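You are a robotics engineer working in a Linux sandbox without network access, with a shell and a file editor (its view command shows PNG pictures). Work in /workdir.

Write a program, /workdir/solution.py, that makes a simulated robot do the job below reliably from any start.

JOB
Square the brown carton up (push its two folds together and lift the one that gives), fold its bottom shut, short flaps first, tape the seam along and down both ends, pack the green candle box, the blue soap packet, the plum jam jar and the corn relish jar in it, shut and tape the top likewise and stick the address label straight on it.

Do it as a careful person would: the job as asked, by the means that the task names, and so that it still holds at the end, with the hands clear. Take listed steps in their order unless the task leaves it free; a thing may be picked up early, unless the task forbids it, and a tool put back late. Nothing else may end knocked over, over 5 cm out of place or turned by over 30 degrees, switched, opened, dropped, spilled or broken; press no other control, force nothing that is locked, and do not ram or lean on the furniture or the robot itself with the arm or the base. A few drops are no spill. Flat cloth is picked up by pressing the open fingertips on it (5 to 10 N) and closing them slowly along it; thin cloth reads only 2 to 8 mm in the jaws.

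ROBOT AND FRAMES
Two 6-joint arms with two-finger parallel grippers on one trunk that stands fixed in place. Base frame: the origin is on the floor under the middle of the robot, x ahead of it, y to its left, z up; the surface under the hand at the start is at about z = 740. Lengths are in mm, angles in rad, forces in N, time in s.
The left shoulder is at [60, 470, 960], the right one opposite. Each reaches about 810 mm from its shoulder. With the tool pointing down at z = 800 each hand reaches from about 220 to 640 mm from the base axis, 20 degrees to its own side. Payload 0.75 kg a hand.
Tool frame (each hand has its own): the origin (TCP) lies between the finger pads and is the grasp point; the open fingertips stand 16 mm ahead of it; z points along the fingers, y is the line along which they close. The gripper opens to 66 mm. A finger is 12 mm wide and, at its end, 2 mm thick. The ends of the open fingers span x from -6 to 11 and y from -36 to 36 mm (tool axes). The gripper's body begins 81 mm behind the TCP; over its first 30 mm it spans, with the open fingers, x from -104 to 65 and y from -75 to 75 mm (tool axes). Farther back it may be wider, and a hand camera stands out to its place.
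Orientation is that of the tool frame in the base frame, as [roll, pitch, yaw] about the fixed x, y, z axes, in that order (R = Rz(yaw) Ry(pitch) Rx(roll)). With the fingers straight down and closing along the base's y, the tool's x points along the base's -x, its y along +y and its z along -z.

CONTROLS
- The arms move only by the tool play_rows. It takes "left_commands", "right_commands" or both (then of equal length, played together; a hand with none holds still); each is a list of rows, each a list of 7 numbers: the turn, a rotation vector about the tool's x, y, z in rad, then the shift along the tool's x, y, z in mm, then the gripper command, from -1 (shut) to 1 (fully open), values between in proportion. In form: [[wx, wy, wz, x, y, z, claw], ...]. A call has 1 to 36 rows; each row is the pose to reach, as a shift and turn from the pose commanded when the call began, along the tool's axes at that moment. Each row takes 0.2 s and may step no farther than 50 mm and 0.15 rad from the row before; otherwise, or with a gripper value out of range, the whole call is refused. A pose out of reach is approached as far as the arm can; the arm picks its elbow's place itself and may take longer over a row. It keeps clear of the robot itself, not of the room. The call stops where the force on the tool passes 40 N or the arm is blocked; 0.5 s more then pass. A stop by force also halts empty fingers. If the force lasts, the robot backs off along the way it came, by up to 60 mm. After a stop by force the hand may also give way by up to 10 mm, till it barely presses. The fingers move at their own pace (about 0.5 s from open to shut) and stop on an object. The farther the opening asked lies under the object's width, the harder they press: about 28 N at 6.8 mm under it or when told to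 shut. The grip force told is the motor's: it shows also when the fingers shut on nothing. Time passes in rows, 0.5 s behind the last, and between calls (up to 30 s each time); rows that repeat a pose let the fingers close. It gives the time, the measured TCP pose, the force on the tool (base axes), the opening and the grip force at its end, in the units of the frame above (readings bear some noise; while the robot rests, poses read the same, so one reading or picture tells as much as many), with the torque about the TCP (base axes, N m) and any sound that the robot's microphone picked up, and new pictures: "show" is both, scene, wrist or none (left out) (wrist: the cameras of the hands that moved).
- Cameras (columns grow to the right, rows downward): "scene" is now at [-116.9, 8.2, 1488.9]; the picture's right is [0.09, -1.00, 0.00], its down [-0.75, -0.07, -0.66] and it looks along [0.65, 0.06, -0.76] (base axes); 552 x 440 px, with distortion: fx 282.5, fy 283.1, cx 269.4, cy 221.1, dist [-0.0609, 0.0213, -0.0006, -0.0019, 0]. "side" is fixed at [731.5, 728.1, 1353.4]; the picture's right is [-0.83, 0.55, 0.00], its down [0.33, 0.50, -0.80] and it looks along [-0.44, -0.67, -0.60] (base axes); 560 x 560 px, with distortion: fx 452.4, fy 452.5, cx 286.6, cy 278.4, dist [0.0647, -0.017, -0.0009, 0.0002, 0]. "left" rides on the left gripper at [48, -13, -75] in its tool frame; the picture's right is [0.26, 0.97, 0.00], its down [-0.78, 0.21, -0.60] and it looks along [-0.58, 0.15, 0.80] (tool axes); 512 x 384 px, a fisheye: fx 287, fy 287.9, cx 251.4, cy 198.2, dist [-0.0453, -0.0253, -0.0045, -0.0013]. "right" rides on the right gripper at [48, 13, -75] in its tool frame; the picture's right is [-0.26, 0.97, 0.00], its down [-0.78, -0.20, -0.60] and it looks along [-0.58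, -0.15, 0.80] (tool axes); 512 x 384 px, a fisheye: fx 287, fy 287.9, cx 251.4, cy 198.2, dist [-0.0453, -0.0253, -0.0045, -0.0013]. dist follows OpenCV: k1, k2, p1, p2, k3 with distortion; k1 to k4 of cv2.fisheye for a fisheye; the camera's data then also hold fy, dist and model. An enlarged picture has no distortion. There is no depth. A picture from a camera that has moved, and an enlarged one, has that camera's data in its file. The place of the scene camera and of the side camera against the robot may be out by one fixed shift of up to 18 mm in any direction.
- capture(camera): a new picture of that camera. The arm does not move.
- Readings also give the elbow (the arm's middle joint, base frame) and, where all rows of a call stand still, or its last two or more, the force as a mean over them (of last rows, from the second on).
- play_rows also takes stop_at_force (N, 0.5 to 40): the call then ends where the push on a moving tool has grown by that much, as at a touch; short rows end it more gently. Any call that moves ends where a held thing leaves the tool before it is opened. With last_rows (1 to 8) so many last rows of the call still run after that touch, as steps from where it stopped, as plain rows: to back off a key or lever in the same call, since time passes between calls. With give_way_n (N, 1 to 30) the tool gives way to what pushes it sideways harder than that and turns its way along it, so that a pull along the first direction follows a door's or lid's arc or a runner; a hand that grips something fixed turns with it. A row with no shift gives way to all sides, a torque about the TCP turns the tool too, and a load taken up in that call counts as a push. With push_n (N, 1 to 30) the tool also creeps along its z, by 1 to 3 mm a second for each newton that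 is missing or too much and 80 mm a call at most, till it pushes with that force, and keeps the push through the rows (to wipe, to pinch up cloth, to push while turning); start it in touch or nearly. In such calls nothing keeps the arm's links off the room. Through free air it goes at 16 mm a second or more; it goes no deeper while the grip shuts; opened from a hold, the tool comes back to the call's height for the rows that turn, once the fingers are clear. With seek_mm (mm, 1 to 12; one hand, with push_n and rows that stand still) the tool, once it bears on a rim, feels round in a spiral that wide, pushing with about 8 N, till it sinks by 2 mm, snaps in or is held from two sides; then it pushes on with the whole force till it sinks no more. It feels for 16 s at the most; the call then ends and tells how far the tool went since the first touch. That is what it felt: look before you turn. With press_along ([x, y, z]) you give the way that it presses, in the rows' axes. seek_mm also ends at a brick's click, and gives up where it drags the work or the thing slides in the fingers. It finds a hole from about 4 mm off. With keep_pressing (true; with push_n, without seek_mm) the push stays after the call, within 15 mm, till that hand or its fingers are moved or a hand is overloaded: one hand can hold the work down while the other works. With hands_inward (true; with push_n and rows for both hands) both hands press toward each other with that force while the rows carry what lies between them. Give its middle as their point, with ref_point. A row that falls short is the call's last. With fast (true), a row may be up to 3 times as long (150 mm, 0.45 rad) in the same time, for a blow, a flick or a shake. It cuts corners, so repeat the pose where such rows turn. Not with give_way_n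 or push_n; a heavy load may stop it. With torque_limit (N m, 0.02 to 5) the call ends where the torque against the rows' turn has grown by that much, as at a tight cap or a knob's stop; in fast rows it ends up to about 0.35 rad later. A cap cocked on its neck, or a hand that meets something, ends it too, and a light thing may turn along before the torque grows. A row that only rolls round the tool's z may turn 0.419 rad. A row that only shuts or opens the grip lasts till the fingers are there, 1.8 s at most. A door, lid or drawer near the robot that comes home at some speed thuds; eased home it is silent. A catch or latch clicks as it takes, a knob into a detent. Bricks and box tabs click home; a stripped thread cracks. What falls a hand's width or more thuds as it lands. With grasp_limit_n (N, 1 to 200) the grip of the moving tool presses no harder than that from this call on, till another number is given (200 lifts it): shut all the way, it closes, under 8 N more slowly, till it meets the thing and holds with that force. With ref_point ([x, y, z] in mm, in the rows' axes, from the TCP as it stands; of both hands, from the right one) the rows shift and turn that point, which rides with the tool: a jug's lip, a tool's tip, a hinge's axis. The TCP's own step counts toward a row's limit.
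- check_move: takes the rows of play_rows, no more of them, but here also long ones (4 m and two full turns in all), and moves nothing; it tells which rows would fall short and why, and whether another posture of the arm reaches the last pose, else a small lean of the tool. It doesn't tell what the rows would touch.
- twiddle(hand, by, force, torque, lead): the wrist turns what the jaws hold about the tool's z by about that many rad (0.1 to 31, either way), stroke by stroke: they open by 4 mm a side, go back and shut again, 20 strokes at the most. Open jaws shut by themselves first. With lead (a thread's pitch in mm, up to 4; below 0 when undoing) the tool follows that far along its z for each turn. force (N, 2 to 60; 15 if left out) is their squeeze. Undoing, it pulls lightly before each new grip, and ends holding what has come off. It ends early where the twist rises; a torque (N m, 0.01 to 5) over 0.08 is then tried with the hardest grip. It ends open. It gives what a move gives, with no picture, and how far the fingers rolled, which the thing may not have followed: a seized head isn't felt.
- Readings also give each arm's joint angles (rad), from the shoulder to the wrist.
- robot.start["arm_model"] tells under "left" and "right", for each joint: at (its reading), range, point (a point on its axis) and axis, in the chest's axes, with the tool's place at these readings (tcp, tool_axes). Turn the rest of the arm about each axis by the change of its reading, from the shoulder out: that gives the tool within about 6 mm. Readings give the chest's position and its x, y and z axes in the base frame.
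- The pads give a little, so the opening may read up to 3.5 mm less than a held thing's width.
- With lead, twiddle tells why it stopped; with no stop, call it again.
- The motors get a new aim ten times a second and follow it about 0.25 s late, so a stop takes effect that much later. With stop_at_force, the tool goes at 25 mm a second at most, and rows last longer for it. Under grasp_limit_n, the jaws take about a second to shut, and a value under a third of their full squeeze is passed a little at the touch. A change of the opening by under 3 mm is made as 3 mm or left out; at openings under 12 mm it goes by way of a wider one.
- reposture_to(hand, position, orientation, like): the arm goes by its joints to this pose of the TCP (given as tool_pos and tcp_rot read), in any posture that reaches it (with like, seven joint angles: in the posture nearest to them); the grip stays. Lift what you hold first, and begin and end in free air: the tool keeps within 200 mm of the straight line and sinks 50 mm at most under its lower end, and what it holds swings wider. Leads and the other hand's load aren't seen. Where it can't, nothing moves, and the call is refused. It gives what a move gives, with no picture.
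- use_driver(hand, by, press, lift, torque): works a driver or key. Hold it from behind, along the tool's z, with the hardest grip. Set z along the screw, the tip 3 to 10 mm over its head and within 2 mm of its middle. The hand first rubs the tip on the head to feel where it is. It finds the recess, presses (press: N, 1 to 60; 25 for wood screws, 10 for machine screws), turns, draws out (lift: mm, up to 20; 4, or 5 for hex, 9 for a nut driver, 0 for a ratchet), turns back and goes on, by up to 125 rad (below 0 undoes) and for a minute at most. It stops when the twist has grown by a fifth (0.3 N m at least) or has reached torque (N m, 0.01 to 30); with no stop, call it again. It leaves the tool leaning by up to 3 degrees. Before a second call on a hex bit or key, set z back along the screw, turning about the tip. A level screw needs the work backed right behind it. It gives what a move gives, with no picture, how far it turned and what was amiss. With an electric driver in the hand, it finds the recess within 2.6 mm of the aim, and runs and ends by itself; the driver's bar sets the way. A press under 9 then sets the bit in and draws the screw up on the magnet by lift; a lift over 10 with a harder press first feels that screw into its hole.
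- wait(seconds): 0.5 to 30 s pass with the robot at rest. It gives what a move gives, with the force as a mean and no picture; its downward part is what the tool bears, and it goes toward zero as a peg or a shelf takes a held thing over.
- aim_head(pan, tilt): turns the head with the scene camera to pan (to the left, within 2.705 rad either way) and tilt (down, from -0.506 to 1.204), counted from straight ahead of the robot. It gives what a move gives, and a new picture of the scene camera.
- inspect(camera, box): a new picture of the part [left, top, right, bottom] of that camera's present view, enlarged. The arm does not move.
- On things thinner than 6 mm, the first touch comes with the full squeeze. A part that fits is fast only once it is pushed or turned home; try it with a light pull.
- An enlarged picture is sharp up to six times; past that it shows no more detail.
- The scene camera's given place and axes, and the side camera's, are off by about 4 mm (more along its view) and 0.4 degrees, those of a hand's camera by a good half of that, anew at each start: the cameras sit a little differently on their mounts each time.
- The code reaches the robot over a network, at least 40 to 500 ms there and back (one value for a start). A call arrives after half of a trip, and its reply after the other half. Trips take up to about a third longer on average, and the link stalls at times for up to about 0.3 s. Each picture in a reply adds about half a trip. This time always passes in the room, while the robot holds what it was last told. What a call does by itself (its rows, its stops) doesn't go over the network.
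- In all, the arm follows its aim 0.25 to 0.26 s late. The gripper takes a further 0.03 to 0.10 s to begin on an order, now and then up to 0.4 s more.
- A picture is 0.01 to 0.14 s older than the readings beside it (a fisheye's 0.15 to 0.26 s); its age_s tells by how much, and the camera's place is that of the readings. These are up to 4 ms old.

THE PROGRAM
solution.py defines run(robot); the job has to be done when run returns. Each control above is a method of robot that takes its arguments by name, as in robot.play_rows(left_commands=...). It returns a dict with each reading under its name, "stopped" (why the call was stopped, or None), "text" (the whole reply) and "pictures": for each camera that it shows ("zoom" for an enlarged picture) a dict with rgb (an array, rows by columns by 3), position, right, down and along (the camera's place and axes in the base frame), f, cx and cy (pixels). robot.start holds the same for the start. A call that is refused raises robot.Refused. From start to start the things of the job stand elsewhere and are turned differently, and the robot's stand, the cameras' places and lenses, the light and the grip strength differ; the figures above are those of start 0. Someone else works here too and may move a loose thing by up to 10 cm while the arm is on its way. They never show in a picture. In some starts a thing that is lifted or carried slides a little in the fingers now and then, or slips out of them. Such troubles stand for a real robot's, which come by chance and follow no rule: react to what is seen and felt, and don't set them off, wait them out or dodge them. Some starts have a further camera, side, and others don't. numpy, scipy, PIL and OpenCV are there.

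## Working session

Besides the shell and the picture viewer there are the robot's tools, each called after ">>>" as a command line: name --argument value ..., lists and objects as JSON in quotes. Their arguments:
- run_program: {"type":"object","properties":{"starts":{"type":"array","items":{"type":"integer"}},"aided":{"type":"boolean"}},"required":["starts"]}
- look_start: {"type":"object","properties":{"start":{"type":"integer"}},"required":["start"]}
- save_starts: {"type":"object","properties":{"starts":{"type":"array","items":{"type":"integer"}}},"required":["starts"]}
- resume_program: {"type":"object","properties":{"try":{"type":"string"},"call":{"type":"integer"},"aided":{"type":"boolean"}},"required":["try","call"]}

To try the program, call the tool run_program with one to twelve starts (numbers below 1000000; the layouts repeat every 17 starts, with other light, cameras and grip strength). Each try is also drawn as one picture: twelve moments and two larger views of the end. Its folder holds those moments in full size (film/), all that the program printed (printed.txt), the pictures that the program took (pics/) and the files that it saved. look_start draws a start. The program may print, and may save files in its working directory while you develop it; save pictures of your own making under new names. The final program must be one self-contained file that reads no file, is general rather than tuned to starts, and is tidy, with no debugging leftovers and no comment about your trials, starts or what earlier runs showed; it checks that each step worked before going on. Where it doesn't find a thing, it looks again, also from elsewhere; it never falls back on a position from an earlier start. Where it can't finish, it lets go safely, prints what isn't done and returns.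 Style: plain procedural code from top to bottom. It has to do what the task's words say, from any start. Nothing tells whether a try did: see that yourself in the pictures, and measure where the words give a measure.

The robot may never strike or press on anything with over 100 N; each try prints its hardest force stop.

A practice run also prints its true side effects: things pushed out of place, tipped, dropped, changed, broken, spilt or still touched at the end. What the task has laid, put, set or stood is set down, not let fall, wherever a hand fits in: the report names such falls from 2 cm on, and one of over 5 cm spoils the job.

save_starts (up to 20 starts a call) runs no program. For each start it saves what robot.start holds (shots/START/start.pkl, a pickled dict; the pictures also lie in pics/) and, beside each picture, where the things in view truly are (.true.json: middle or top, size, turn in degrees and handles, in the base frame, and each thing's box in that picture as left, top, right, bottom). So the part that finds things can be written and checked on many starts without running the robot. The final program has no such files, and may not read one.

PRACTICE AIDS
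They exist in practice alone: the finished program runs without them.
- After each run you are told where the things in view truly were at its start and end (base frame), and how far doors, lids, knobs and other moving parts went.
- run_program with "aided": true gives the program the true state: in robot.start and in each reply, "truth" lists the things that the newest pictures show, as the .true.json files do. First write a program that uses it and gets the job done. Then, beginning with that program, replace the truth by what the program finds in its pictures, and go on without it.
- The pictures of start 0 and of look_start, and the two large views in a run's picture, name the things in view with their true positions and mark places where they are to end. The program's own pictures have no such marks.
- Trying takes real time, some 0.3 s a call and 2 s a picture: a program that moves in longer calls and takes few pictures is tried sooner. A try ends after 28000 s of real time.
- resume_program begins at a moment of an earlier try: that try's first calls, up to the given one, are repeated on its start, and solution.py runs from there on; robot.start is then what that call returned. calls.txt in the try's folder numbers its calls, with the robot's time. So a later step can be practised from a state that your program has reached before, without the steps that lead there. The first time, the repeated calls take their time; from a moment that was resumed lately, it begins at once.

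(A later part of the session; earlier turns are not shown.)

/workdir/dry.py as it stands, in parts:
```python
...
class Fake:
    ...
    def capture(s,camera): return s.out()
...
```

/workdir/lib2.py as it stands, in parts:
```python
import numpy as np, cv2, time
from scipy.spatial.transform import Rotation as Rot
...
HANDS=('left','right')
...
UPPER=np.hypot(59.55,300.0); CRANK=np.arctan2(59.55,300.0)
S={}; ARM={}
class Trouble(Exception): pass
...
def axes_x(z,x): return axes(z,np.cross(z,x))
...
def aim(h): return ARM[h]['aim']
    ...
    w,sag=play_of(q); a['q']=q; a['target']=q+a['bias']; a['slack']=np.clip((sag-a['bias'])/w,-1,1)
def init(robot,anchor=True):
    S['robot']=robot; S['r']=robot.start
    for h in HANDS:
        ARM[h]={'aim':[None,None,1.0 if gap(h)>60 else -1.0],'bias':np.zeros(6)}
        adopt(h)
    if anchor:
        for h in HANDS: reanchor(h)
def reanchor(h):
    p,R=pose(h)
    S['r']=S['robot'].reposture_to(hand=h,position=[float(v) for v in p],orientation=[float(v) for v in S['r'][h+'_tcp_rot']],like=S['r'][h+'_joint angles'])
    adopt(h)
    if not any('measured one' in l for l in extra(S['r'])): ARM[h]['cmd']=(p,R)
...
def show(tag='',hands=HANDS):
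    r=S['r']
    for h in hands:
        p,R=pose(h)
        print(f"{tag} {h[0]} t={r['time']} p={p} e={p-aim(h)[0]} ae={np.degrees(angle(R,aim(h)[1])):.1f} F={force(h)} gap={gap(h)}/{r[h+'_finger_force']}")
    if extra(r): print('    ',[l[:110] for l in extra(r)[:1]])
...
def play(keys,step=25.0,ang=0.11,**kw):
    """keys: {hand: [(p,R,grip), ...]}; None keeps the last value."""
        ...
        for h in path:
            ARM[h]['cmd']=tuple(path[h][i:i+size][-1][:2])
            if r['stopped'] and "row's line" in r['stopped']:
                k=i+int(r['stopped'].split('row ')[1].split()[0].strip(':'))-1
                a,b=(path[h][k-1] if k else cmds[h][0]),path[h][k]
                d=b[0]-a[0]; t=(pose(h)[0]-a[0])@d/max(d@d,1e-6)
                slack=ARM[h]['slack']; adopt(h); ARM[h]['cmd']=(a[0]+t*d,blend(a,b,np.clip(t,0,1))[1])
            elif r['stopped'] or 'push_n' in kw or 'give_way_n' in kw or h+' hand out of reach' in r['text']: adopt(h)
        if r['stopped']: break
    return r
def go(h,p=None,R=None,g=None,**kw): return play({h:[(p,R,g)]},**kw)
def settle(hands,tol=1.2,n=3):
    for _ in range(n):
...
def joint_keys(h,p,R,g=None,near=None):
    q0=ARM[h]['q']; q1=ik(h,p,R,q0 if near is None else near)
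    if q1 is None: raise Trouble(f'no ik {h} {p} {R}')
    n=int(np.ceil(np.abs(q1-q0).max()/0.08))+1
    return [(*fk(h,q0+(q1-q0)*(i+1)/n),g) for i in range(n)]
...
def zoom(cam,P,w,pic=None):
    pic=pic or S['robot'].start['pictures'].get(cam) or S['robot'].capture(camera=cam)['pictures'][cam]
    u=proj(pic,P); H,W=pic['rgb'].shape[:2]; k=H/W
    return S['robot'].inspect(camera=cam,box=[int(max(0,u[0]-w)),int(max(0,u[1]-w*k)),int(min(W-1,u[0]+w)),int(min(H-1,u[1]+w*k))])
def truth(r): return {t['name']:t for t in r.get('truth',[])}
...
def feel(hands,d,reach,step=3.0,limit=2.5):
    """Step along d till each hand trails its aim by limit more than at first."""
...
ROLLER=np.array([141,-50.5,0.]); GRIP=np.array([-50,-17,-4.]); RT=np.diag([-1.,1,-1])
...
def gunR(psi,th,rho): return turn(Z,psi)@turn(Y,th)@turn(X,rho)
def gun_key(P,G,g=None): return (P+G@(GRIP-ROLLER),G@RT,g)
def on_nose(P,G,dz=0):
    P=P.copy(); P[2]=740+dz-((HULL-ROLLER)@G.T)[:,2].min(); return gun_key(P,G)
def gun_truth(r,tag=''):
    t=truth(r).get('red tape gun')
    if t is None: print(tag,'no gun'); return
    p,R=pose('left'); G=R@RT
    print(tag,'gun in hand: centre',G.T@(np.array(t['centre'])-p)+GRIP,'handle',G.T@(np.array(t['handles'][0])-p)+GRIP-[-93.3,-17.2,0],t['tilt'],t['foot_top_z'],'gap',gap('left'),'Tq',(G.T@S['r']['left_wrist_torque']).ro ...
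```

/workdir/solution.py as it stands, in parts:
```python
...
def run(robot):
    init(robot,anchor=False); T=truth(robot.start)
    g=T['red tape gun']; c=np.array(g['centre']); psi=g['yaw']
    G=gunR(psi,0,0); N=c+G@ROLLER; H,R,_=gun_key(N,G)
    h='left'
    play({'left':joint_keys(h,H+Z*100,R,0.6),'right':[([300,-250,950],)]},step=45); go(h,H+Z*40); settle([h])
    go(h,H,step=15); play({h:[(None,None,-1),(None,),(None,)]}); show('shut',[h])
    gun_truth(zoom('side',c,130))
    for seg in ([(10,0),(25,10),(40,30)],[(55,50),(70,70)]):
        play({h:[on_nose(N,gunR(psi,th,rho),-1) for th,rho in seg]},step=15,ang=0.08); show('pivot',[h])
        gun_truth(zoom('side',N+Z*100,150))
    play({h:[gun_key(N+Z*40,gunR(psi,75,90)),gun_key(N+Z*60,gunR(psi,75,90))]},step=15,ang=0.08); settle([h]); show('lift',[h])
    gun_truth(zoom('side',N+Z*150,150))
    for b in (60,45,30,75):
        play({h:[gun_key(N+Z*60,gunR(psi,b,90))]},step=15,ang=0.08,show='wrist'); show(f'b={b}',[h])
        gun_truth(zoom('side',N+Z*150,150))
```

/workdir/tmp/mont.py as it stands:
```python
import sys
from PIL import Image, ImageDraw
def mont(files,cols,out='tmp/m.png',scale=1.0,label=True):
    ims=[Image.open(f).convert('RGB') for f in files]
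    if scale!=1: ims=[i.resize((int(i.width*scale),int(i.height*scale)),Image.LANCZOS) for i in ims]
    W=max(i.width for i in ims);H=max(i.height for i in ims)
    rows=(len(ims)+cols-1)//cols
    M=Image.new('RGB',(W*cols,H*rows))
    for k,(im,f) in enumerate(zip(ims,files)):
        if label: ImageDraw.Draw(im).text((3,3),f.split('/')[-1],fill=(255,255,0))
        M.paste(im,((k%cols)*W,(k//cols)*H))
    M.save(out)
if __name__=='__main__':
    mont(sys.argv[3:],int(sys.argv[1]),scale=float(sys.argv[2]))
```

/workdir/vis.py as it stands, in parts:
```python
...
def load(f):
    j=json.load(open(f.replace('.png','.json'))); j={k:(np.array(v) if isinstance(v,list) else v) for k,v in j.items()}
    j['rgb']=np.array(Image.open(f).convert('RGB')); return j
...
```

View /workdir/tmp/m.png

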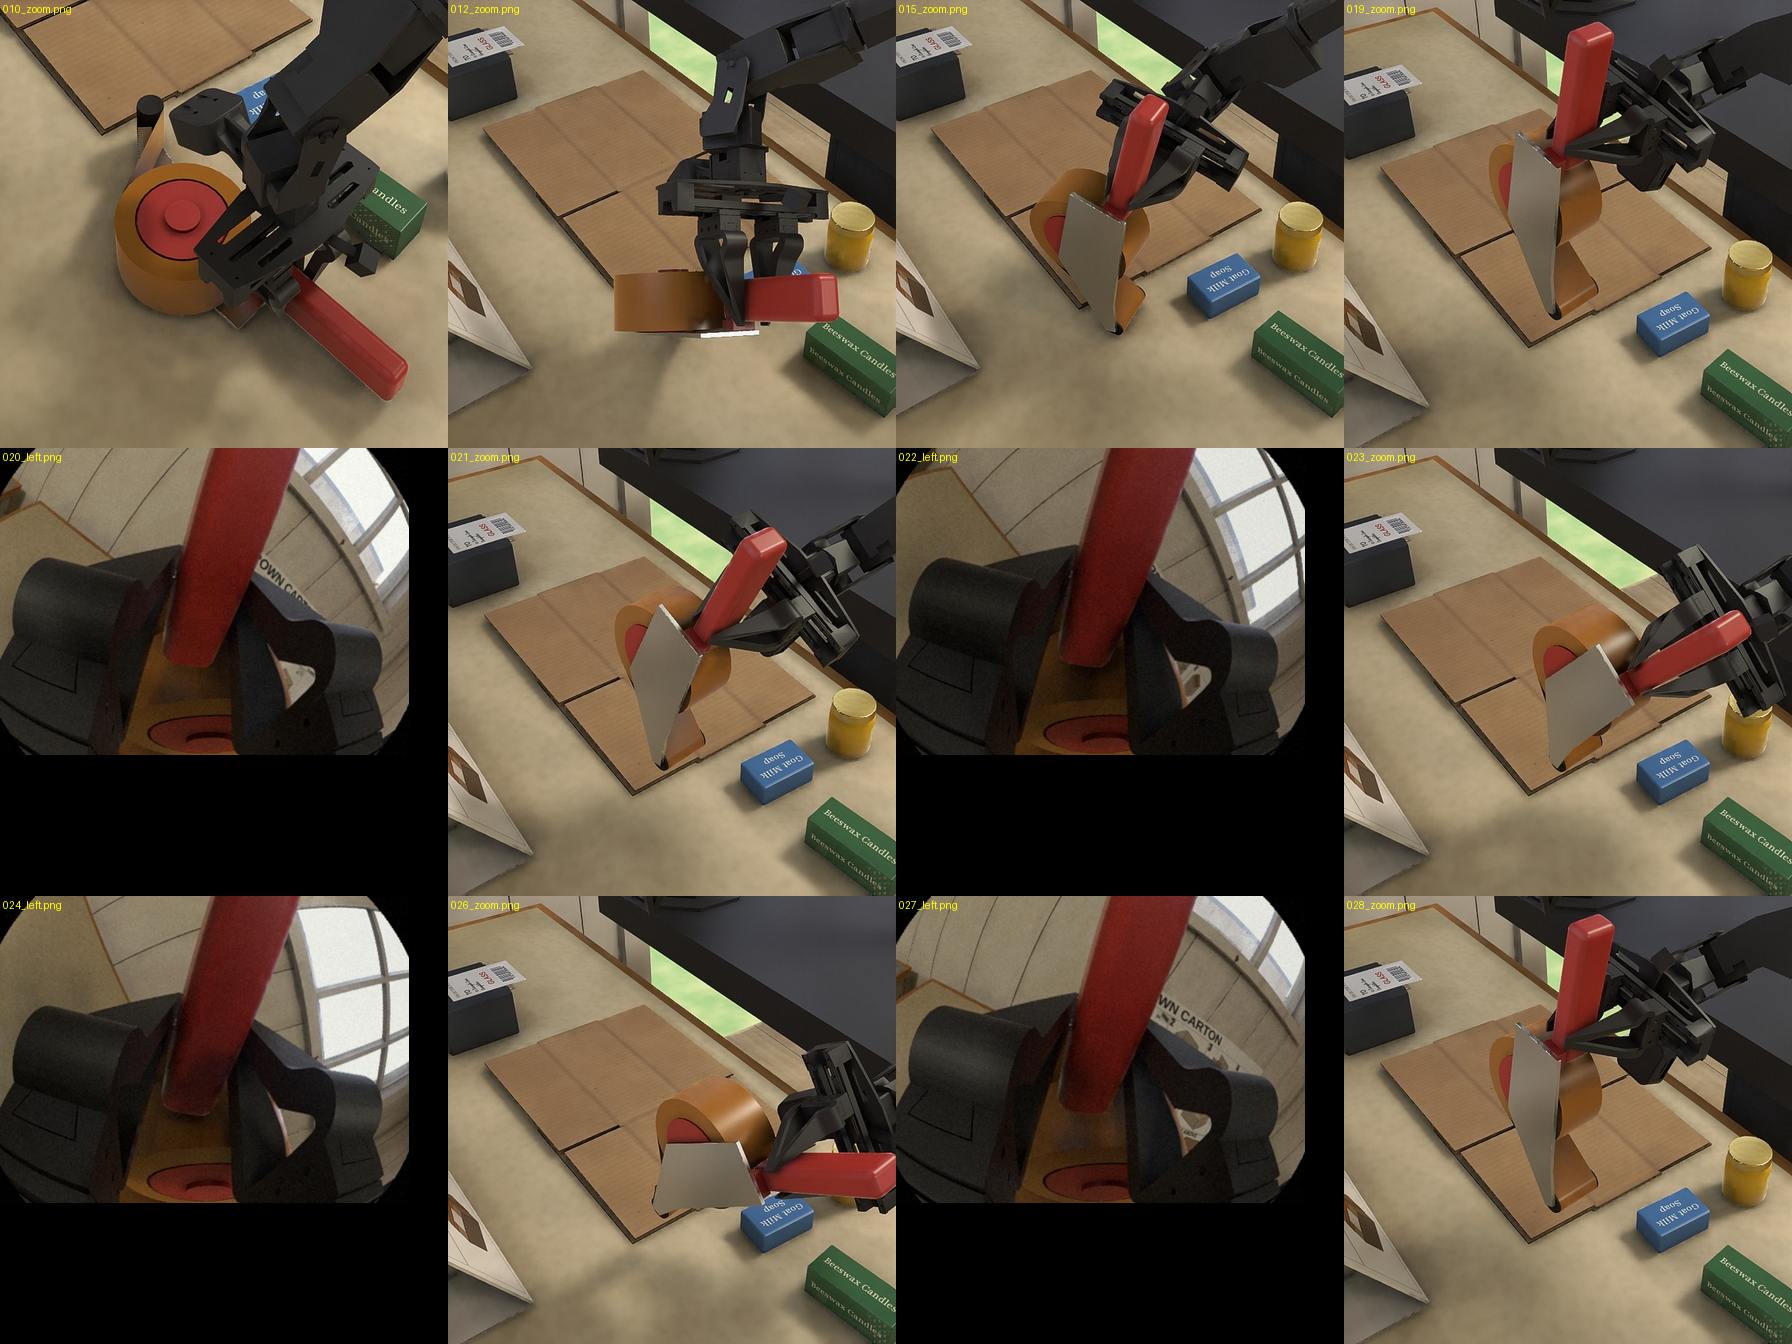

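```bash
cd /workdir
python3 - <<'EOF'
s=open('/workdir/lib2.py').read()
s=s.replace("""        if r['stopped']: break
    return r
""","""        if r['stopped']: break
    keep()
    return r
""")
s=s.replace("""    if anchor:
        for h in HANDS: reanchor(h)
""","""    if 'SAVED' in globals():
        a,w=pickle.loads(base64.b64decode(SAVED)); ARM.update(a); W.update(w)
    keep()
def keep():
    with open('state.pkl','ab') as f: pickle.dump((S['r']['time'],pickle.dumps((ARM,W))),f)
""")
s=s.replace("import numpy as np, cv2, time","import numpy as np, cv2, time, pickle, base64").replace("S={}; ARM={}","S={}; ARM={}; W={}").replace("anchor=True","anchor=False")
open('/workdir/lib2.py','w').write(s)
EOF
cat > mk.py <<'EOF'
import sys,pickle,base64,glob
src=open('lib2.py').read()+open(sys.argv[1]).read()
if len(sys.argv)>2:
    d=glob.glob(f'runs/{int(sys.argv[2]):03d}_*')[0]; t=[float(l.split()[1]) for l in open(d+'/calls.txt') if l.split()[0]==sys.argv[3]][0]
    f=open(d+'/state.pkl','rb'); best=None
    while True:
        try: s=pickle.load(f)
        except EOFError: break
        if s[0]<=t+0.06: best=s
    print(d,'state of',best[0],'for',t); src+=f"\nSAVED={base64.b64encode(best[1])!r}\n"
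open('solution.py','w').write(src)
EOF
cat > e1.py <<'EOF'
def run(robot):
    init(robot); T=truth(robot.start)
    g=T['red tape gun']; c=np.array(g['centre']); psi=g['yaw']
    G=gunR(psi,0,0); N=c+G@ROLLER; H,R,_=gun_key(N,G)
    h='left'
    RR=axes_x(-Z+0.4*Y,-X)
    play({'left':joint_keys(h,H+Z*100,R,0.6),'right':[([400,-150,850],RR,-1),([400,-150,775],)]},step=45); go(h,H+Z*40); settle([h])
    feel(['right'],-Z,30)
    go(h,H,step=15); play({h:[(None,None,-1),(None,),(None,)]})
    play({h:[on_nose(N,gunR(psi,th,rho),-1) for th,rho in [(10,0),(25,10),(40,30),(55,50),(70,70)]]},step=15,ang=0.08)
    G=gunR(-90,75,90); P=np.array([500,10,800.])
    play({h:[gun_key(N+Z*50,G),gun_key(P,G)]},step=25,ang=0.08); settle([h]); show('lift',[h])
    go(h,aim(h)[0]-Z*25); settle([h])
    feel([h],-Z,40,step=3,limit=3); show('touch',[h])
    gun_truth(zoom('side',P,100))
    for i in range(3):
        go(h,aim(h)[0]+Y*35,step=7); show('drag',[h])
        gun_truth(zoom('side',P+Y*50-Z*30,80))
    for i in range(3):
        go(h,aim(h)[0]+Z*15,step=5); show('up',[h])
        gun_truth(zoom('side',P+Y*50-Z*30,80))
EOF
python3 mk.py e1.py && python3 dry.py 3 2>&1 | grep -v "gun in" | tail -5
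```

```text
    feel([h],-Z,40,step=3,limit=3); show('touch',[h])
    ~~~~^^^^^^^^^^^^^^^^^^^^^^^^^^
  File "solution.py", line 174, in feel
    raise Trouble('nothing felt')
<run_path>.Trouble: nothing felt
```

```bash
cd /workdir && ls && ls runs | tail -3 && rm -f state.pkl && python3 mk.py e1.py && tail -22 solution.py
```

```text
dry.py
e1.py
kin.py
lib0.py
lib1.py
lib2.py
mk.py
pics
runs
shots
solution.py
start0
state.pkl
tmp
vis.py
017_start3
018_start3
019_start3
    print(tag,'gun in hand: centre',G.T@(np.array(t['centre'])-p)+GRIP,'handle',G.T@(np.array(t['handles'][0])-p)+GRIP-[-93.3,-17.2,0],t['tilt'],t['foot_top_z'],'gap',gap('left'),'Tq',(G.T@S['r']['left_wrist_torque']).round(2).tolist())
def run(robot):
    init(robot); T=truth(robot.start)
    g=T['red tape gun']; c=np.array(g['centre']); psi=g['yaw']
    G=gunR(psi,0,0); N=c+G@ROLLER; H,R,_=gun_key(N,G)
    h='left'
    RR=axes_x(-Z+0.4*Y,-X)
    play({'left':joint_keys(h,H+Z*100,R,0.6),'right':[([400,-150,850],RR,-1),([400,-150,775],)]},step=45); go(h,H+Z*40); settle([h])
    feel(['right'],-Z,30)
    go(h,H,step=15); play({h:[(None,None,-1),(None,),(None,)]})
    play({h:[on_nose(N,gunR(psi,th,rho),-1) for th,rho in [(10,0),(25,10),(40,30),(55,50),(70,70)]]},step=15,ang=0.08)
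    G=gunR(-90,75,90); P=np.array([500,10,800.])
    play({h:[gun_key(N+Z*50,G),gun_key(P,G)]},step=25,ang=0.08); settle([h]); show('lift',[h])
    go(h,aim(h)[0]-Z*25); settle([h])
    feel([h],-Z,40,step=3,limit=3); show('touch',[h])
    gun_truth(zoom('side',P,100))
    for i in range(3):
        go(h,aim(h)[0]+Y*35,step=7); show('drag',[h])
        gun_truth(zoom('side',P+Y*50-Z*30,80))
    for i in range(3):
        go(h,aim(h)[0]+Z*15,step=5); show('up',[h])
        gun_truth(zoom('side',P+Y*50-Z*30,80))
```

>>> run_program --starts '[3]' --aided true

```text
start 3: the program ran to its end; ended at 46 s after 37 calls; force stops 0; side effects: farm carton back is still touched; farm tape gun is still touched; picture: runs/020_start3/film.png
truly, at the start (base frame, mm): brown carton middle [415.0, 5.0, 742.0], turned -90.0 degrees; green candle box middle [415.0, 325.0, 760.0], turned 98.0 degrees; brown carton inside top [370.0, 5.0, 828.0], turned -90.0 degrees; blue soap packet middle [410.0, 198.0, 755.0], turned -4.0 degrees; plum jam jar middle [311.0, 368.0, 773.0], turned 159.0 degrees; corn relish jar middle [305.0, 205.0, 773.0], turned -90.0 degrees; address label middle [495.0, -400.0, 815.0], turned -90.0 degrees; red tape gun middle [550.0, 306.0, 769.0], turned -82.0 degrees; brown carton front bottom flap middle [321.0, 5.0, 742.0], turned to 0.0 degrees (shut 90.0, open 0.0); brown carton left bottom flap middle [325.0, 40.0, 749.0], turned to 0.0 degrees (shut 90.0, open 0.0); brown carton back bottom flap middle [321.0, -165.0, 752.0], turned to 0.0 degrees (shut 90.0, open 0.0); brown carton left wall middle [415.0, 40.0, 749.0], turned to 2.0 degrees (shut 90.0, open 0.0); brown carton back wall middle [415.0, -165.0, 752.0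], turned to 178.0 degrees (shut 90.0, open 0.0); brown carton left top flap middle [505.0, 40.0, 749.0], turned to 0.0 degrees (shut 90.0, open 0.0); brown carton front top flap middle [509.0, 5.0, 742.0], turned to 0.0 degrees (shut 90.0, open 0.0); brown carton back top flap middle [509.0, -165.0, 752.0], turned to 0.0 degrees (shut 90.0, open 0.0)
truly, at the end (base frame, mm): brown carton middle [415.0, 6.0, 746.0], turned -90.0 degrees; green candle box middle [415.0, 325.0, 760.0], turned 98.0 degrees; brown carton inside top [371.0, 3.0, 833.0], turned -90.0 degrees; blue soap packet middle [410.0, 198.0, 755.0], turned -4.0 degrees; plum jam jar middle [311.0, 368.0, 773.0], turned 159.0 degrees; corn relish jar middle [305.0, 205.0, 773.0], turned -90.0 degrees; address label middle [495.0, -400.0, 815.0], turned -90.0 degrees; brown carton back wall middle [415.0, -165.0, 750.0], turned to 178.0 degrees (shut 90.0, open 0.0); red tape gun middle [500.0, 96.0, 952.0], turned -84.0 degrees; brown carton back bottom flap middle [322.0, -165.0, 750.0], turned to 0.0 degrees (shut 90.0, open 0.0); brown carton back top flap middle [509.0, -165.0, 750.0], turned to 0.0 degrees (shut 90.0, open 0.0); brown carton front bottom flap middle [322.0, 6.0, 746.0], turned to 0.0 degrees (shut 90.0, open 0.0); brown carton left wall middle [415.0, 40.0, 754.0], turned to 2.0 degrees (shut 90.0, open 0.0); brown carton front top flap middle [509.0, 6.0, 746.0], turned to -0.0 degrees (shut 90.0, open 0.0); brown carton left bottom flap middle [326.0, 40.0, 754.0], turned to 0.0 degrees (shut 90.0, open 0.0); brown carton left top flap middle [505.0, 40.0, 754.0], turned to 0.3 degrees (shut 90.0, open 0.0)
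truly, parts that move: brown carton front bottom flap turns from 90 (shut) to 0 (open) degrees: 0 at the start, 0 to 0 on the way, 0 at the end; brown carton left bottom flap turns from 90 (shut) to 0 (open) degrees: 0 at the start, 0 to 0 on the way, 0 at the end; brown carton back bottom flap turns from 90 (shut) to 0 (open) degrees: 0 at the start, 0 to 0 on the way, 0 at the end; brown carton left wall turns from 90 (shut) to 0 (open) degrees: 2 at the start, 2 to 2 on the way, 2 at the end; brown carton back wall turns from 90 (shut) to 0 (open) degrees: 178 at the start, 178 to 178 on the way, 178 at the end; brown carton left top flap turns from 90 (shut) to 0 (open) degrees: 0 at the start, 0 to 0.4 on the way, 0.3 at the end; brown carton front top flap turns from 90 (shut) to 0 (open) degrees: 0 at the start, 0 to 0 on the way, -0 at the end; brown carton back top flap turns from 90 (shut) to 0 (open) degrees: 0 at the start, 0 to 0 on the way, 0 at the end
   feel right [ 399.7 -147.4  774.2] 0.7 [1.3 0.3 1.4]
   feel right [ 400.1 -148.2  770.2] -0.3 [1.7 1.  1. ]
   feel right [ 400.4 -148.6  768.7] 1.2 [-0.2 -1.3  2.2]
   feel right [ 400.4 -148.7  767.4] 2.9 [-2.8 -2.8  5.7]
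lift l t=27.6 p=[503.6  26.6 992.3] e=[-0.4 -0.5 -0.9] ae=0.3 F=[-0.1  0.6 -7.6] gap=21.8/23.4
   feel left [504.9  28.  963.9] -0.6 [ 0.   1.5 -1.6]
   feel left [505.3  27.9 962. ] 0.5 [ 0.  -1.6 -1.9]
   feel left [505.1  28.2 958.6] 0.1 [-0.1  1.3 -1.5]
   feel left [505.   28.1 957.6] 2.1 [-0.2  0.9 -1.3]
   feel left [505.3  28.  956.3] 3.8 [-1.4  2.5  0.4]
touch l t=35.5 p=[505.3  28.  956.3] e=[1.3 0.9 3.1] ae=0.2 F=[-1.4  2.5  0.4] gap=21.8/23.8
 gun in hand: centre [-0.6  8.1  3.5] handle [-1.6 13.1  6.2] 92 [751.0, 1079.0] gap 21.8 Tq [0.02, -0.19, -0.13]
drag l t=37.5 p=[505.6  61.8 953.6] e=[ 1.6 -0.3  0.4] ae=0.3 F=[ 4.4 -6.5 -5.9] gap=21.8/24.3
 gun in hand: centre [-0.3  7.7  2.8] handle [-1.3 12.9  5.6] 92 [748.0, 1076.0] gap 21.8 Tq [0.01, -0.18, -0.1]
drag l t=39.3 p=[506.2  97.5 952.4] e=[ 2.2  0.4 -0.8] ae=0.3 F=[ 3.5 -5.3 -6.7] gap=21.8/23.5
 gun in hand: centre [-0.4  8.6  3.4] handle [-1.4 13.6  5.2] 92 [747.0, 1074.0] gap 21.8 Tq [-0.02, -0.14, -0.12]
drag l t=41.2 p=[505.9 132.4 951.6] e=[ 1.9  0.3 -1.6] ae=0.2 F=[ 3.5 -5.1 -6.6] gap=21.8/24.2
 gun in hand: centre [-0.1  8.3  3. ] handle [-1.2 13.5  4.9] 92 [746.0, 1073.0] gap 21.8 Tq [-0.0, -0.12, -0.1]
up l t=42.6 p=[506.2 133.  963.7] e=[ 2.2  0.9 -4.5] ae=0.8 F=[ 3.4 -4.  -6.6] gap=21.8/24.1
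 gun in hand: centre [0.6 8.2 3.1] handle [-1.  13.6  4.5] 91 [758.0, 1084.0] gap 21.8 Tq [0.0, 0.13, -0.15]
up l t=44.1 p=[506.6 133.1 978.7] e=[ 2.6  1.  -4.5] ae=0.8 F=[-0.3  0.7 -7.5] gap=21.8/24.4
 gun in hand: centre [-0.3  8.3  2.6] handle [-0.9 13.8  4. ] 91 [773.0, 1100.0] gap 21.8 Tq [-0.0, 0.11, -0.13]
up l t=45.5 p=[506.9 132.8 994. ] e=[ 2.9  0.7 -4.2] ae=0.8 F=[ 0.1  0.7 -6.7] gap=21.8/24.3
 gun in hand: centre [-0.   8.   2.9] handle [-0.7 13.4  4.3] 91 [789.0, 1115.0] gap 21.8 Tq [-0.0, 0.12, -0.14]
```

```bash
cd /workdir && python3 tmp/mont.py 4 0.8 $(ls runs/020_start3/pics/*.png | grep -v 000_); ls runs/020_start3; cat runs/020_start3/calls.txt | tr '\n' ';'
```

```text
calls.txt
film
film.png
pics
printed.txt
solution.py
state.pkl
1 6.6 s play_rows;2 7.9 s play_rows;3 8.7 s play_rows;4 9.6 s play_rows;5 10.4 s play_rows;6 11.4 s play_rows;7 12.4 s play_rows;8 13.2 s play_rows;9 14.1 s play_rows;10 15.4 s play_rows;11 16.8 s play_rows;12 22.5 s play_rows;13 25.9 s play_rows;14 26.8 s play_rows;15 27.6 s play_rows;16 28.6 s play_rows;17 29.5 s play_rows;18 30.3 s play_rows;19 31.2 s play_rows;20 32.1 s play_rows;21 33.0 s play_rows;22 33.8 s play_rows;23 34.7 s play_rows;24 35.5 s play_rows;25 35.7 s inspect;26 37.5 s play_rows;27 37.6 s inspect;28 39.3 s play_rows;29 39.5 s inspect;30 41.2 s play_rows;31 41.3 s inspect;32 42.6 s play_rows;33 42.7 s inspect;34 44.1 s play_rows;35 44.2 s inspect;36 45.5 s play_rows;37 45.7 s inspect;
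```

View /workdir/tmp/m.png

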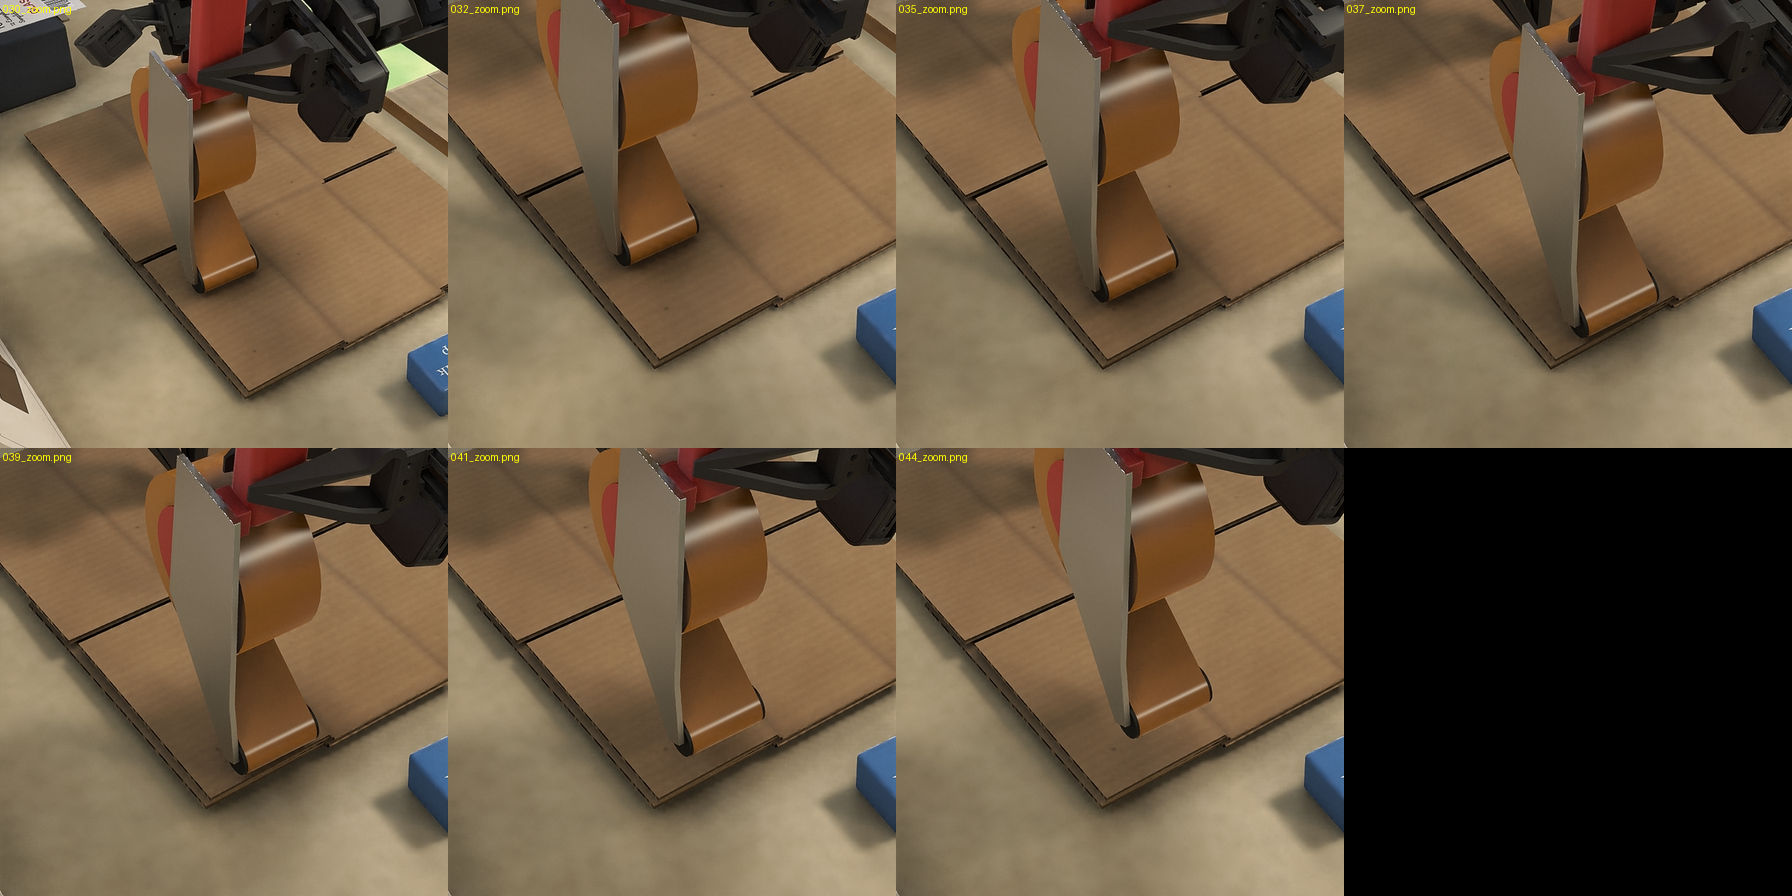

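```bash
cd /workdir && cat > e1.py <<'EOF'
def run(robot):
    init(robot); h='left'
    P=np.array([500,10,800.]); side=robot.capture(camera='side')['pictures']['side']
    for i in range(3):
        go(h,aim(h)[0]-Z*3,step=3); show('press',[h])
    gun_truth(zoom('side',P+Y*50-Z*30,80,side))
    for i in range(3):
        go(h,aim(h)[0]+Y*30,step=6); show('drag',[h])
        gun_truth(zoom('side',P+Y*50-Z*30,80,side))
    for i in range(2):
        go(h,aim(h)[0]+Z*25,step=5); show('up',[h])
        gun_truth(zoom('side',P+Y*50-Z*30,80,side))
EOF
python3 mk.py e1.py 20 24
```

```text
runs/020_start3 state of 35.5 for 35.5
```

>>> resume_program --try "020_start3" --call 24 --aided true

```text
start 3: the program ran to its end; ended at 48 s after 15 calls; force stops 0; side effects: farm carton back is still touched; farm tape gun is still touched; picture: runs/021_start3/film.png
truly, at the start (base frame, mm): brown carton middle [415.0, 5.0, 742.0], turned -90.0 degrees; green candle box middle [415.0, 325.0, 760.0], turned 98.0 degrees; brown carton inside top [370.0, 5.0, 828.0], turned -90.0 degrees; blue soap packet middle [410.0, 198.0, 755.0], turned -4.0 degrees; plum jam jar middle [311.0, 368.0, 773.0], turned 159.0 degrees; corn relish jar middle [305.0, 205.0, 773.0], turned -90.0 degrees; address label middle [495.0, -400.0, 815.0], turned -90.0 degrees; red tape gun middle [550.0, 306.0, 769.0], turned -82.0 degrees; brown carton front bottom flap middle [321.0, 5.0, 742.0], turned to 0.0 degrees (shut 90.0, open 0.0); brown carton left bottom flap middle [325.0, 40.0, 749.0], turned to 0.0 degrees (shut 90.0, open 0.0); brown carton back bottom flap middle [321.0, -165.0, 752.0], turned to 0.0 degrees (shut 90.0, open 0.0); brown carton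 left wall middle [415.0, 40.0, 749.0], turned to 2.0 degrees (shut 90.0, open 0.0); brown carton back wall middle [415.0, -165.0, 752.0], turned to 178.0 degrees (shut 90.0, open 0.0); brown carton left top flap middle [505.0, 40.0, 749.0], turned to 0.0 degrees (shut 90.0, open 0.0); brown carton front top flap middle [509.0, 5.0, 742.0], turned to 0.0 degrees (shut 90.0, open 0.0); brown carton back top flap middle [509.0, -165.0, 752.0], turned to 0.0 degrees (shut 90.0, open 0.0)
truly, at the end (base frame, mm): brown carton middle [416.0, 6.0, 746.0], turned -90.0 degrees; green candle box middle [415.0, 325.0, 760.0], turned 98.0 degrees; brown carton inside top [371.0, 3.0, 833.0], turned -90.0 degrees; blue soap packet middle [410.0, 198.0, 755.0], turned -4.0 degrees; plum jam jar middle [311.0, 368.0, 773.0], turned 159.0 degrees; corn relish jar middle [305.0, 205.0, 773.0], turned -90.0 degrees; address label middle [495.0, -400.0, 815.0], turned -90.0 degrees; brown carton back wall middle [416.0, -165.0, 750.0], turned to 178.0 degrees (shut 90.0, open 0.0); red tape gun middle [500.0, 82.0, 947.0], turned -89.0 degrees; brown carton back bottom flap middle [322.0, -165.0, 750.0], turned to 0.0 degrees (shut 90.0, open 0.0); brown carton back top flap middle [509.0, -165.0, 750.0], turned to 0.0 degrees (shut 90.0, open 0.0); brown carton front bottom flap middle [322.0, 6.0, 746.0], turned to 0.0 degrees (shut 90.0, open 0.0); brown carton left wall middle [416.0, 40.0, 754.0], turned to 2.0 degrees (shut 90.0, open 0.0); brown carton front top flap middle [509.0, 6.0, 746.0], turned to -0.0 degrees (shut 90.0, open 0.0); brown carton left bottom flap middle [326.0, 40.0, 754.0], turned to 0.0 degrees (shut 90.0, open 0.0); brown carton left top flap middle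 [505.0, 40.0, 754.0], turned to 0.3 degrees (shut 90.0, open 0.0)
truly, parts that move: brown carton front bottom flap turns from 90 (shut) to 0 (open) degrees: 0 at the start, 0 to 0 on the way, 0 at the end; brown carton left bottom flap turns from 90 (shut) to 0 (open) degrees: 0 at the start, 0 to 0 on the way, 0 at the end; brown carton back bottom flap turns from 90 (shut) to 0 (open) degrees: 0 at the start, 0 to 0 on the way, 0 at the end; brown carton left wall turns from 90 (shut) to 0 (open) degrees: 2 at the start, 2 to 2 on the way, 2 at the end; brown carton back wall turns from 90 (shut) to 0 (open) degrees: 178 at the start, 178 to 178 on the way, 178 at the end; brown carton left top flap turns from 90 (shut) to 0 (open) degrees: 0 at the start, 0 to 0.4 on the way, 0.3 at the end; brown carton front top flap turns from 90 (shut) to 0 (open) degrees: 0 at the start, 0 to 0 on the way, -0 at the end; brown carton back top flap turns from 90 (shut) to 0 (open) degrees: 0 at the start, 0 to 0 on the way, 0 at the end
press l t=36.7 p=[505.2  27.8 953.7] e=[1.2 0.7 3.5] ae=0.5 F=[-2.   3.1  0.6] gap=21.8/23.9
press l t=37.5 p=[505.2  27.8 953.7] e=[1.2 0.7 6.5] ae=0.6 F=[-4.8  4.8  1.4] gap=21.8/23.9
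press l t=38.4 p=[505.4  27.1 953.8] e=[1.4 0.  9.6] ae=0.7 F=[-3.8  6.4  2.9] gap=21.8/23.8
 gun in hand: centre [-0.5  7.2  4. ] handle [-1.2 13.1  5.8] 92 [749.0, 1076.0] gap 21.8 Tq [0.03, -0.17, -0.26]
drag l t=40.2 p=[506.8  55.5 952.8] e=[ 2.8 -1.6  8.6] ae=1.1 F=[ 4.  -5.8 -2.5] gap=21.8/23.9
 gun in hand: centre [-0.7  8.1  4.6] handle [-1.2 13.1  5.1] 92 [748.0, 1076.0] gap 21.8 Tq [-0.02, -0.1, 0.01]
drag l t=42.1 p=[506.8  86.1 952.1] e=[ 2.8 -1.   7.9] ae=1.0 F=[ 3.7 -5.3 -3.7] gap=21.8/24.1
 gun in hand: centre [-0.6  7.7  3.5] handle [-0.7 13.6  4.2] 92 [747.0, 1075.0] gap 21.8 Tq [-0.02, -0.08, -0.04]
drag l t=44.0 p=[506.4 116.1 951.3] e=[ 2.4 -1.   7.1] ae=1.0 F=[ 3.2 -4.7 -2.8] gap=21.8/24.0
 gun in hand: centre [0.8 8.4 4.1] handle [-0.6 13.5  3.7] 92 [746.0, 1073.0] gap 21.8 Tq [-0.0, -0.09, -0.03]
up l t=45.9 p=[506.8 118.9 963.8] e=[ 2.8  1.8 -5.4] ae=0.9 F=[ 2.3 -3.4 -8.5] gap=21.8/24.1
 gun in hand: centre [-0.3  8.3  3.5] handle [-0.9 13.4  4.3] 90 [759.0, 1084.0] gap 21.8 Tq [0.03, 0.08, -0.17]
up l t=47.8 p=[507.3 119.  989.3] e=[ 3.3  1.9 -4.9] ae=0.8 F=[ 0.1  0.4 -8.6] gap=21.8/24.4
 gun in hand: centre [0.3 8.1 3.3] handle [-1.3 13.8  3.7] 90 [784.0, 1110.0] gap 21.8 Tq [-0.03, 0.13, -0.15]
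```

```bash
cd /workdir && d=$(ls -d runs/* | tail -1); echo $d; python3 tmp/mont.py 3 0.8 $(ls $d/pics/*zoom.png); cat $d/calls.txt | tail -20 | tr '\n' ';'
```

```text
runs/021_start3
20 32.1 s play_rows;21 33.0 s play_rows;22 33.8 s play_rows;23 34.7 s play_rows;24 35.5 s play_rows;25 35.6 s capture;26 36.7 s play_rows;27 37.5 s play_rows;28 38.4 s play_rows;29 38.5 s inspect;30 40.2 s play_rows;31 40.4 s inspect;32 42.1 s play_rows;33 42.2 s inspect;34 44.0 s play_rows;35 44.2 s inspect;36 45.9 s play_rows;37 46.1 s inspect;38 47.8 s play_rows;39 47.9 s inspect;
```

View /workdir/tmp/m.png

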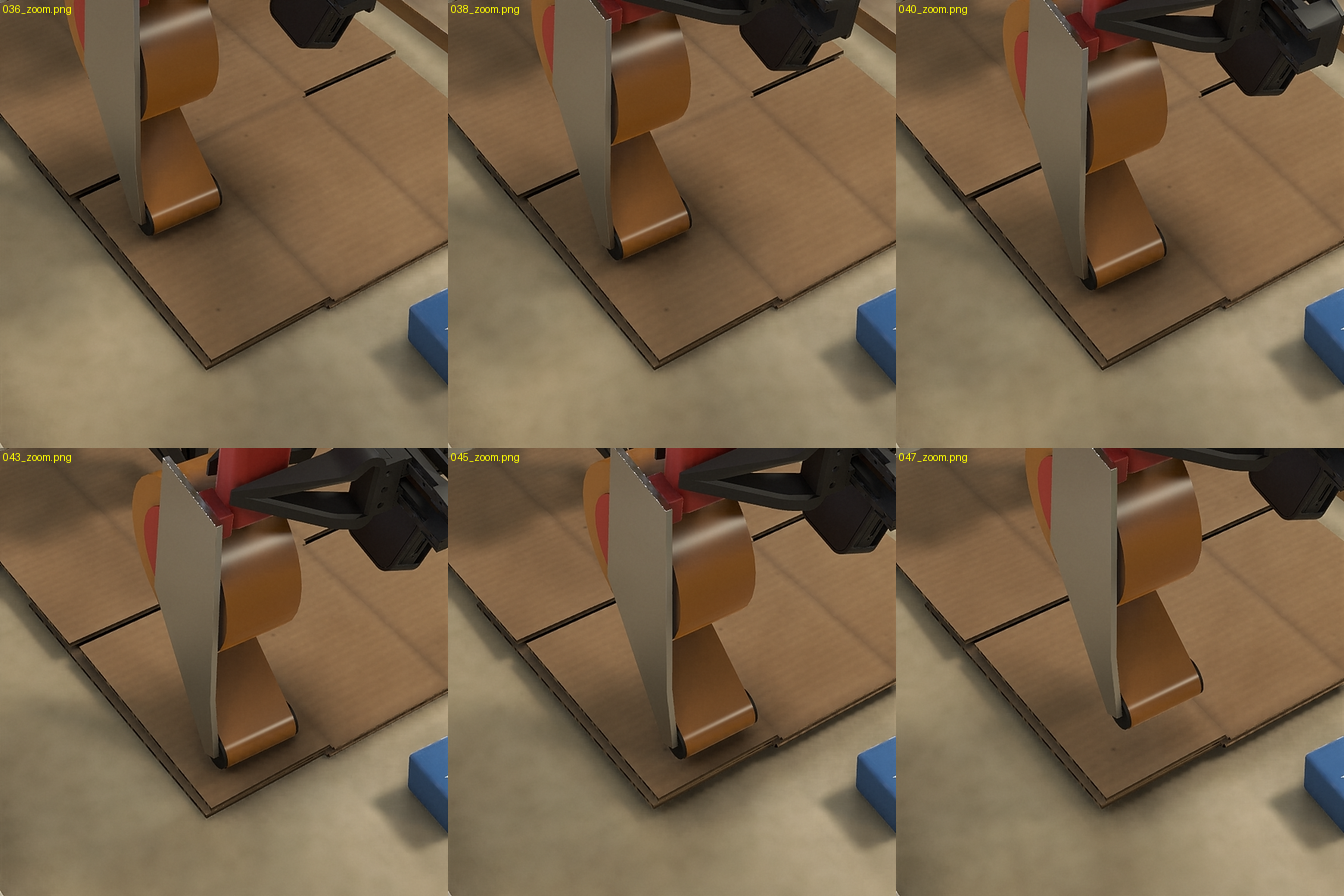

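```bash
cd /workdir && cat > e1.py <<'EOF'
def run(robot):
    init(robot); h='left'
    side=robot.capture(camera='side')['pictures']['side']
    go(h,aim(h)[0]+Z*30)
    for x,b,rho,dz in ((425,75,88,20),(425,120,88,14),(425,35,88,12),(425,128,88,22)):
        G=gunR(-90,b,rho); P=np.array([x,15,759.])
        play({h:[gun_key(P+Z*35,G)]},step=25,ang=0.1); settle([h])
        play({h:[gun_key(P-Z*dz,G),(None,)]},step=6); show(f'b={b} press',[h])
        gun_truth(zoom('side',P+Y*40,70,side))
        play({h:[gun_key(P-Z*dz+Y*70,G)]},step=7); show('drag',[h])
        play({h:[gun_key(P+Z*30+Y*70,G)]},step=7); show('up',[h])
        gun_truth(zoom('side',P+Y*40,70,side))
EOF
python3 mk.py e1.py 20 24
```

```text
runs/020_start3 state of 35.5 for 35.5
```

>>> resume_program --try "020_start3" --call 24 --aided true

```text
start 3: the program crashed; ended at 47 s after 9 calls; force stops 0; side effects: farm carton back is still touched; farm tape gun is still touched; picture: runs/022_start3/film.png
truly, at the start (base frame, mm): brown carton middle [415.0, 5.0, 742.0], turned -90.0 degrees; green candle box middle [415.0, 325.0, 760.0], turned 98.0 degrees; brown carton inside top [370.0, 5.0, 828.0], turned -90.0 degrees; blue soap packet middle [410.0, 198.0, 755.0], turned -4.0 degrees; plum jam jar middle [311.0, 368.0, 773.0], turned 159.0 degrees; corn relish jar middle [305.0, 205.0, 773.0], turned -90.0 degrees; address label middle [495.0, -400.0, 815.0], turned -90.0 degrees; red tape gun middle [550.0, 306.0, 769.0], turned -82.0 degrees; brown carton front bottom flap middle [321.0, 5.0, 742.0], turned to 0.0 degrees (shut 90.0, open 0.0); brown carton left bottom flap middle [325.0, 40.0, 749.0], turned to 0.0 degrees (shut 90.0, open 0.0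); brown carton back bottom flap middle [321.0, -165.0, 752.0], turned to 0.0 degrees (shut 90.0, open 0.0); brown carton left wall middle [415.0, 40.0, 749.0], turned to 2.0 degrees (shut 90.0, open 0.0); brown carton back wall middle [415.0, -165.0, 752.0], turned to 178.0 degrees (shut 90.0, open 0.0); brown carton left top flap middle [505.0, 40.0, 749.0], turned to 0.0 degrees (shut 90.0, open 0.0); brown carton front top flap middle [509.0, 5.0, 742.0], turned to 0.0 degrees (shut 90.0, open 0.0); brown carton back top flap middle [509.0, -165.0, 752.0], turned to 0.0 degrees (shut 90.0, open 0.0)
truly, at the end (base frame, mm): brown carton middle [415.0, 6.0, 746.0], turned -90.0 degrees; green candle box middle [415.0, 325.0, 760.0], turned 98.0 degrees; brown carton inside top [371.0, 3.0, 833.0], turned -90.0 degrees; blue soap packet middle [410.0, 198.0, 755.0], turned -4.0 degrees; plum jam jar middle [311.0, 368.0, 773.0], turned 159.0 degrees; corn relish jar middle [305.0, 205.0, 773.0], turned -90.0 degrees; address label middle [495.0, -400.0, 815.0], turned -90.0 degrees; brown carton back wall middle [416.0, -164.0, 750.0], turned to 178.0 degrees (shut 90.0, open 0.0); red tape gun middle [423.0, 68.0, 941.0], turned -99.0 degrees; brown carton back bottom flap middle [322.0, -165.0, 750.0], turned to 0.0 degrees (shut 90.0, open 0.0); brown carton back top flap middle [510.0, -164.0, 750.0], turned to 0.0 degrees (shut 90.0, open 0.0); brown carton front bottom flap middle [322.0, 6.0, 746.0], turned to 0.0 degrees (shut 90.0, open 0.0); brown carton left wall middle [415.0, 41.0, 754.0], turned to 2.0 degrees (shut 90.0, open 0.0); brown carton front top flap middle [509.0, 6.0, 746.0], turned to 0.0 degrees (shut 90.0, open 0.0); brown carton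 left bottom flap middle [325.0, 40.0, 754.0], turned to 0.0 degrees (shut 90.0, open 0.0); brown carton left top flap middle [505.0, 41.0, 754.0], turned to 0.3 degrees (shut 90.0, open 0.0)
truly, parts that move: brown carton front bottom flap turns from 90 (shut) to 0 (open) degrees: 0 at the start, 0 to 0 on the way, 0 at the end; brown carton left bottom flap turns from 90 (shut) to 0 (open) degrees: 0 at the start, 0 to 0 on the way, 0 at the end; brown carton back bottom flap turns from 90 (shut) to 0 (open) degrees: 0 at the start, 0 to 0 on the way, 0 at the end; brown carton left wall turns from 90 (shut) to 0 (open) degrees: 2 at the start, 2 to 2 on the way, 2 at the end; brown carton back wall turns from 90 (shut) to 0 (open) degrees: 178 at the start, 178 to 178 on the way, 178 at the end; brown carton left top flap turns from 90 (shut) to 0 (open) degrees: 0 at the start, 0 to 0.4 on the way, 0.3 at the end; brown carton front top flap turns from 90 (shut) to 0 (open) degrees: 0 at the start, 0 to 0 on the way, 0 at the end; brown carton back top flap turns from 90 (shut) to 0 (open) degrees: 0 at the start, 0 to 0 on the way, 0 at the end
b=75 press l t=41.8 p=[431.4  30.3 953.2] e=[ 1.2 -1.9 21.1] ae=2.2 F=[-0.7  6.2  7.8] gap=21.8/23.9
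 gun in hand: centre [-0.9  6.8  5.6] handle [-2.1 12.8  5.1] 92 [749.0, 1076.0] gap 21.8 Tq [0.05, -0.12, -0.32]
drag l t=44.7 p=[431.5 100.3 950.5] e=[ 1.3 -1.9 18.4] ae=2.5 F=[ 2.2 -6.3  0.9] gap=21.8/23.7
up l t=47.0 p=[432.  103.7 981.6] e=[ 1.8  1.5 -0.5] ae=0.6 F=[-0.3 -0.4 -7.6] gap=21.8/23.8
 gun in hand: centre [-1.7  7.1  5.8] handle [-2.4 12.5  2.6] 88 [777.0, 1105.0] gap 21.8 Tq [-0.08, 0.08, -0.13]
Traceback (most recent call last):
  File "solution.py", line 198, in run
    play({h:[gun_key(P+Z*35,G)]},step=25,ang=0.1); settle([h])
    ~~~~^^^^^^^^^^^^^^^^^^^^^^^^^^^^^^^^^^^^^^^^^
  File "solution.py", line 102, in play
    if q is None or np.abs(q-a['q']).max()>0.7: raise Trouble(f'{h} hand cannot reach {p} z={R[:,2].round(2).tolist()} from {a["q"].round(2).tolist()} {None if q is None else q.round(2).tolist()}')
                                                ^^^^^^^^^^^^^^^^^^^^^^^^^^^^^^^^^^^^^^^^^^^^^^^^^^^^^^^^^^^^^^^^^^^^^^^^^^^^^^^^^^^^^^^^^^^^^^^^^^^^^^^^^^^^^^^^^^^^^^^^^^^^^^^^^^^^^^^^^^^^^^^^^^^^^
<run_path>.Trouble: left hand cannot reach [ 430.2 -109.4  942.7] z=[1.0, 0.03, 0.02] from [1.28, 1.16, 0.69, -1.66, 1.32, -1.72] None
```

```bash
cd /workdir && d=$(ls -d runs/* | tail -1); echo $d; python3 tmp/mont.py 4 0.8 $(ls $d/pics/*zoom.png)
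```

```text
runs/022_start3
```

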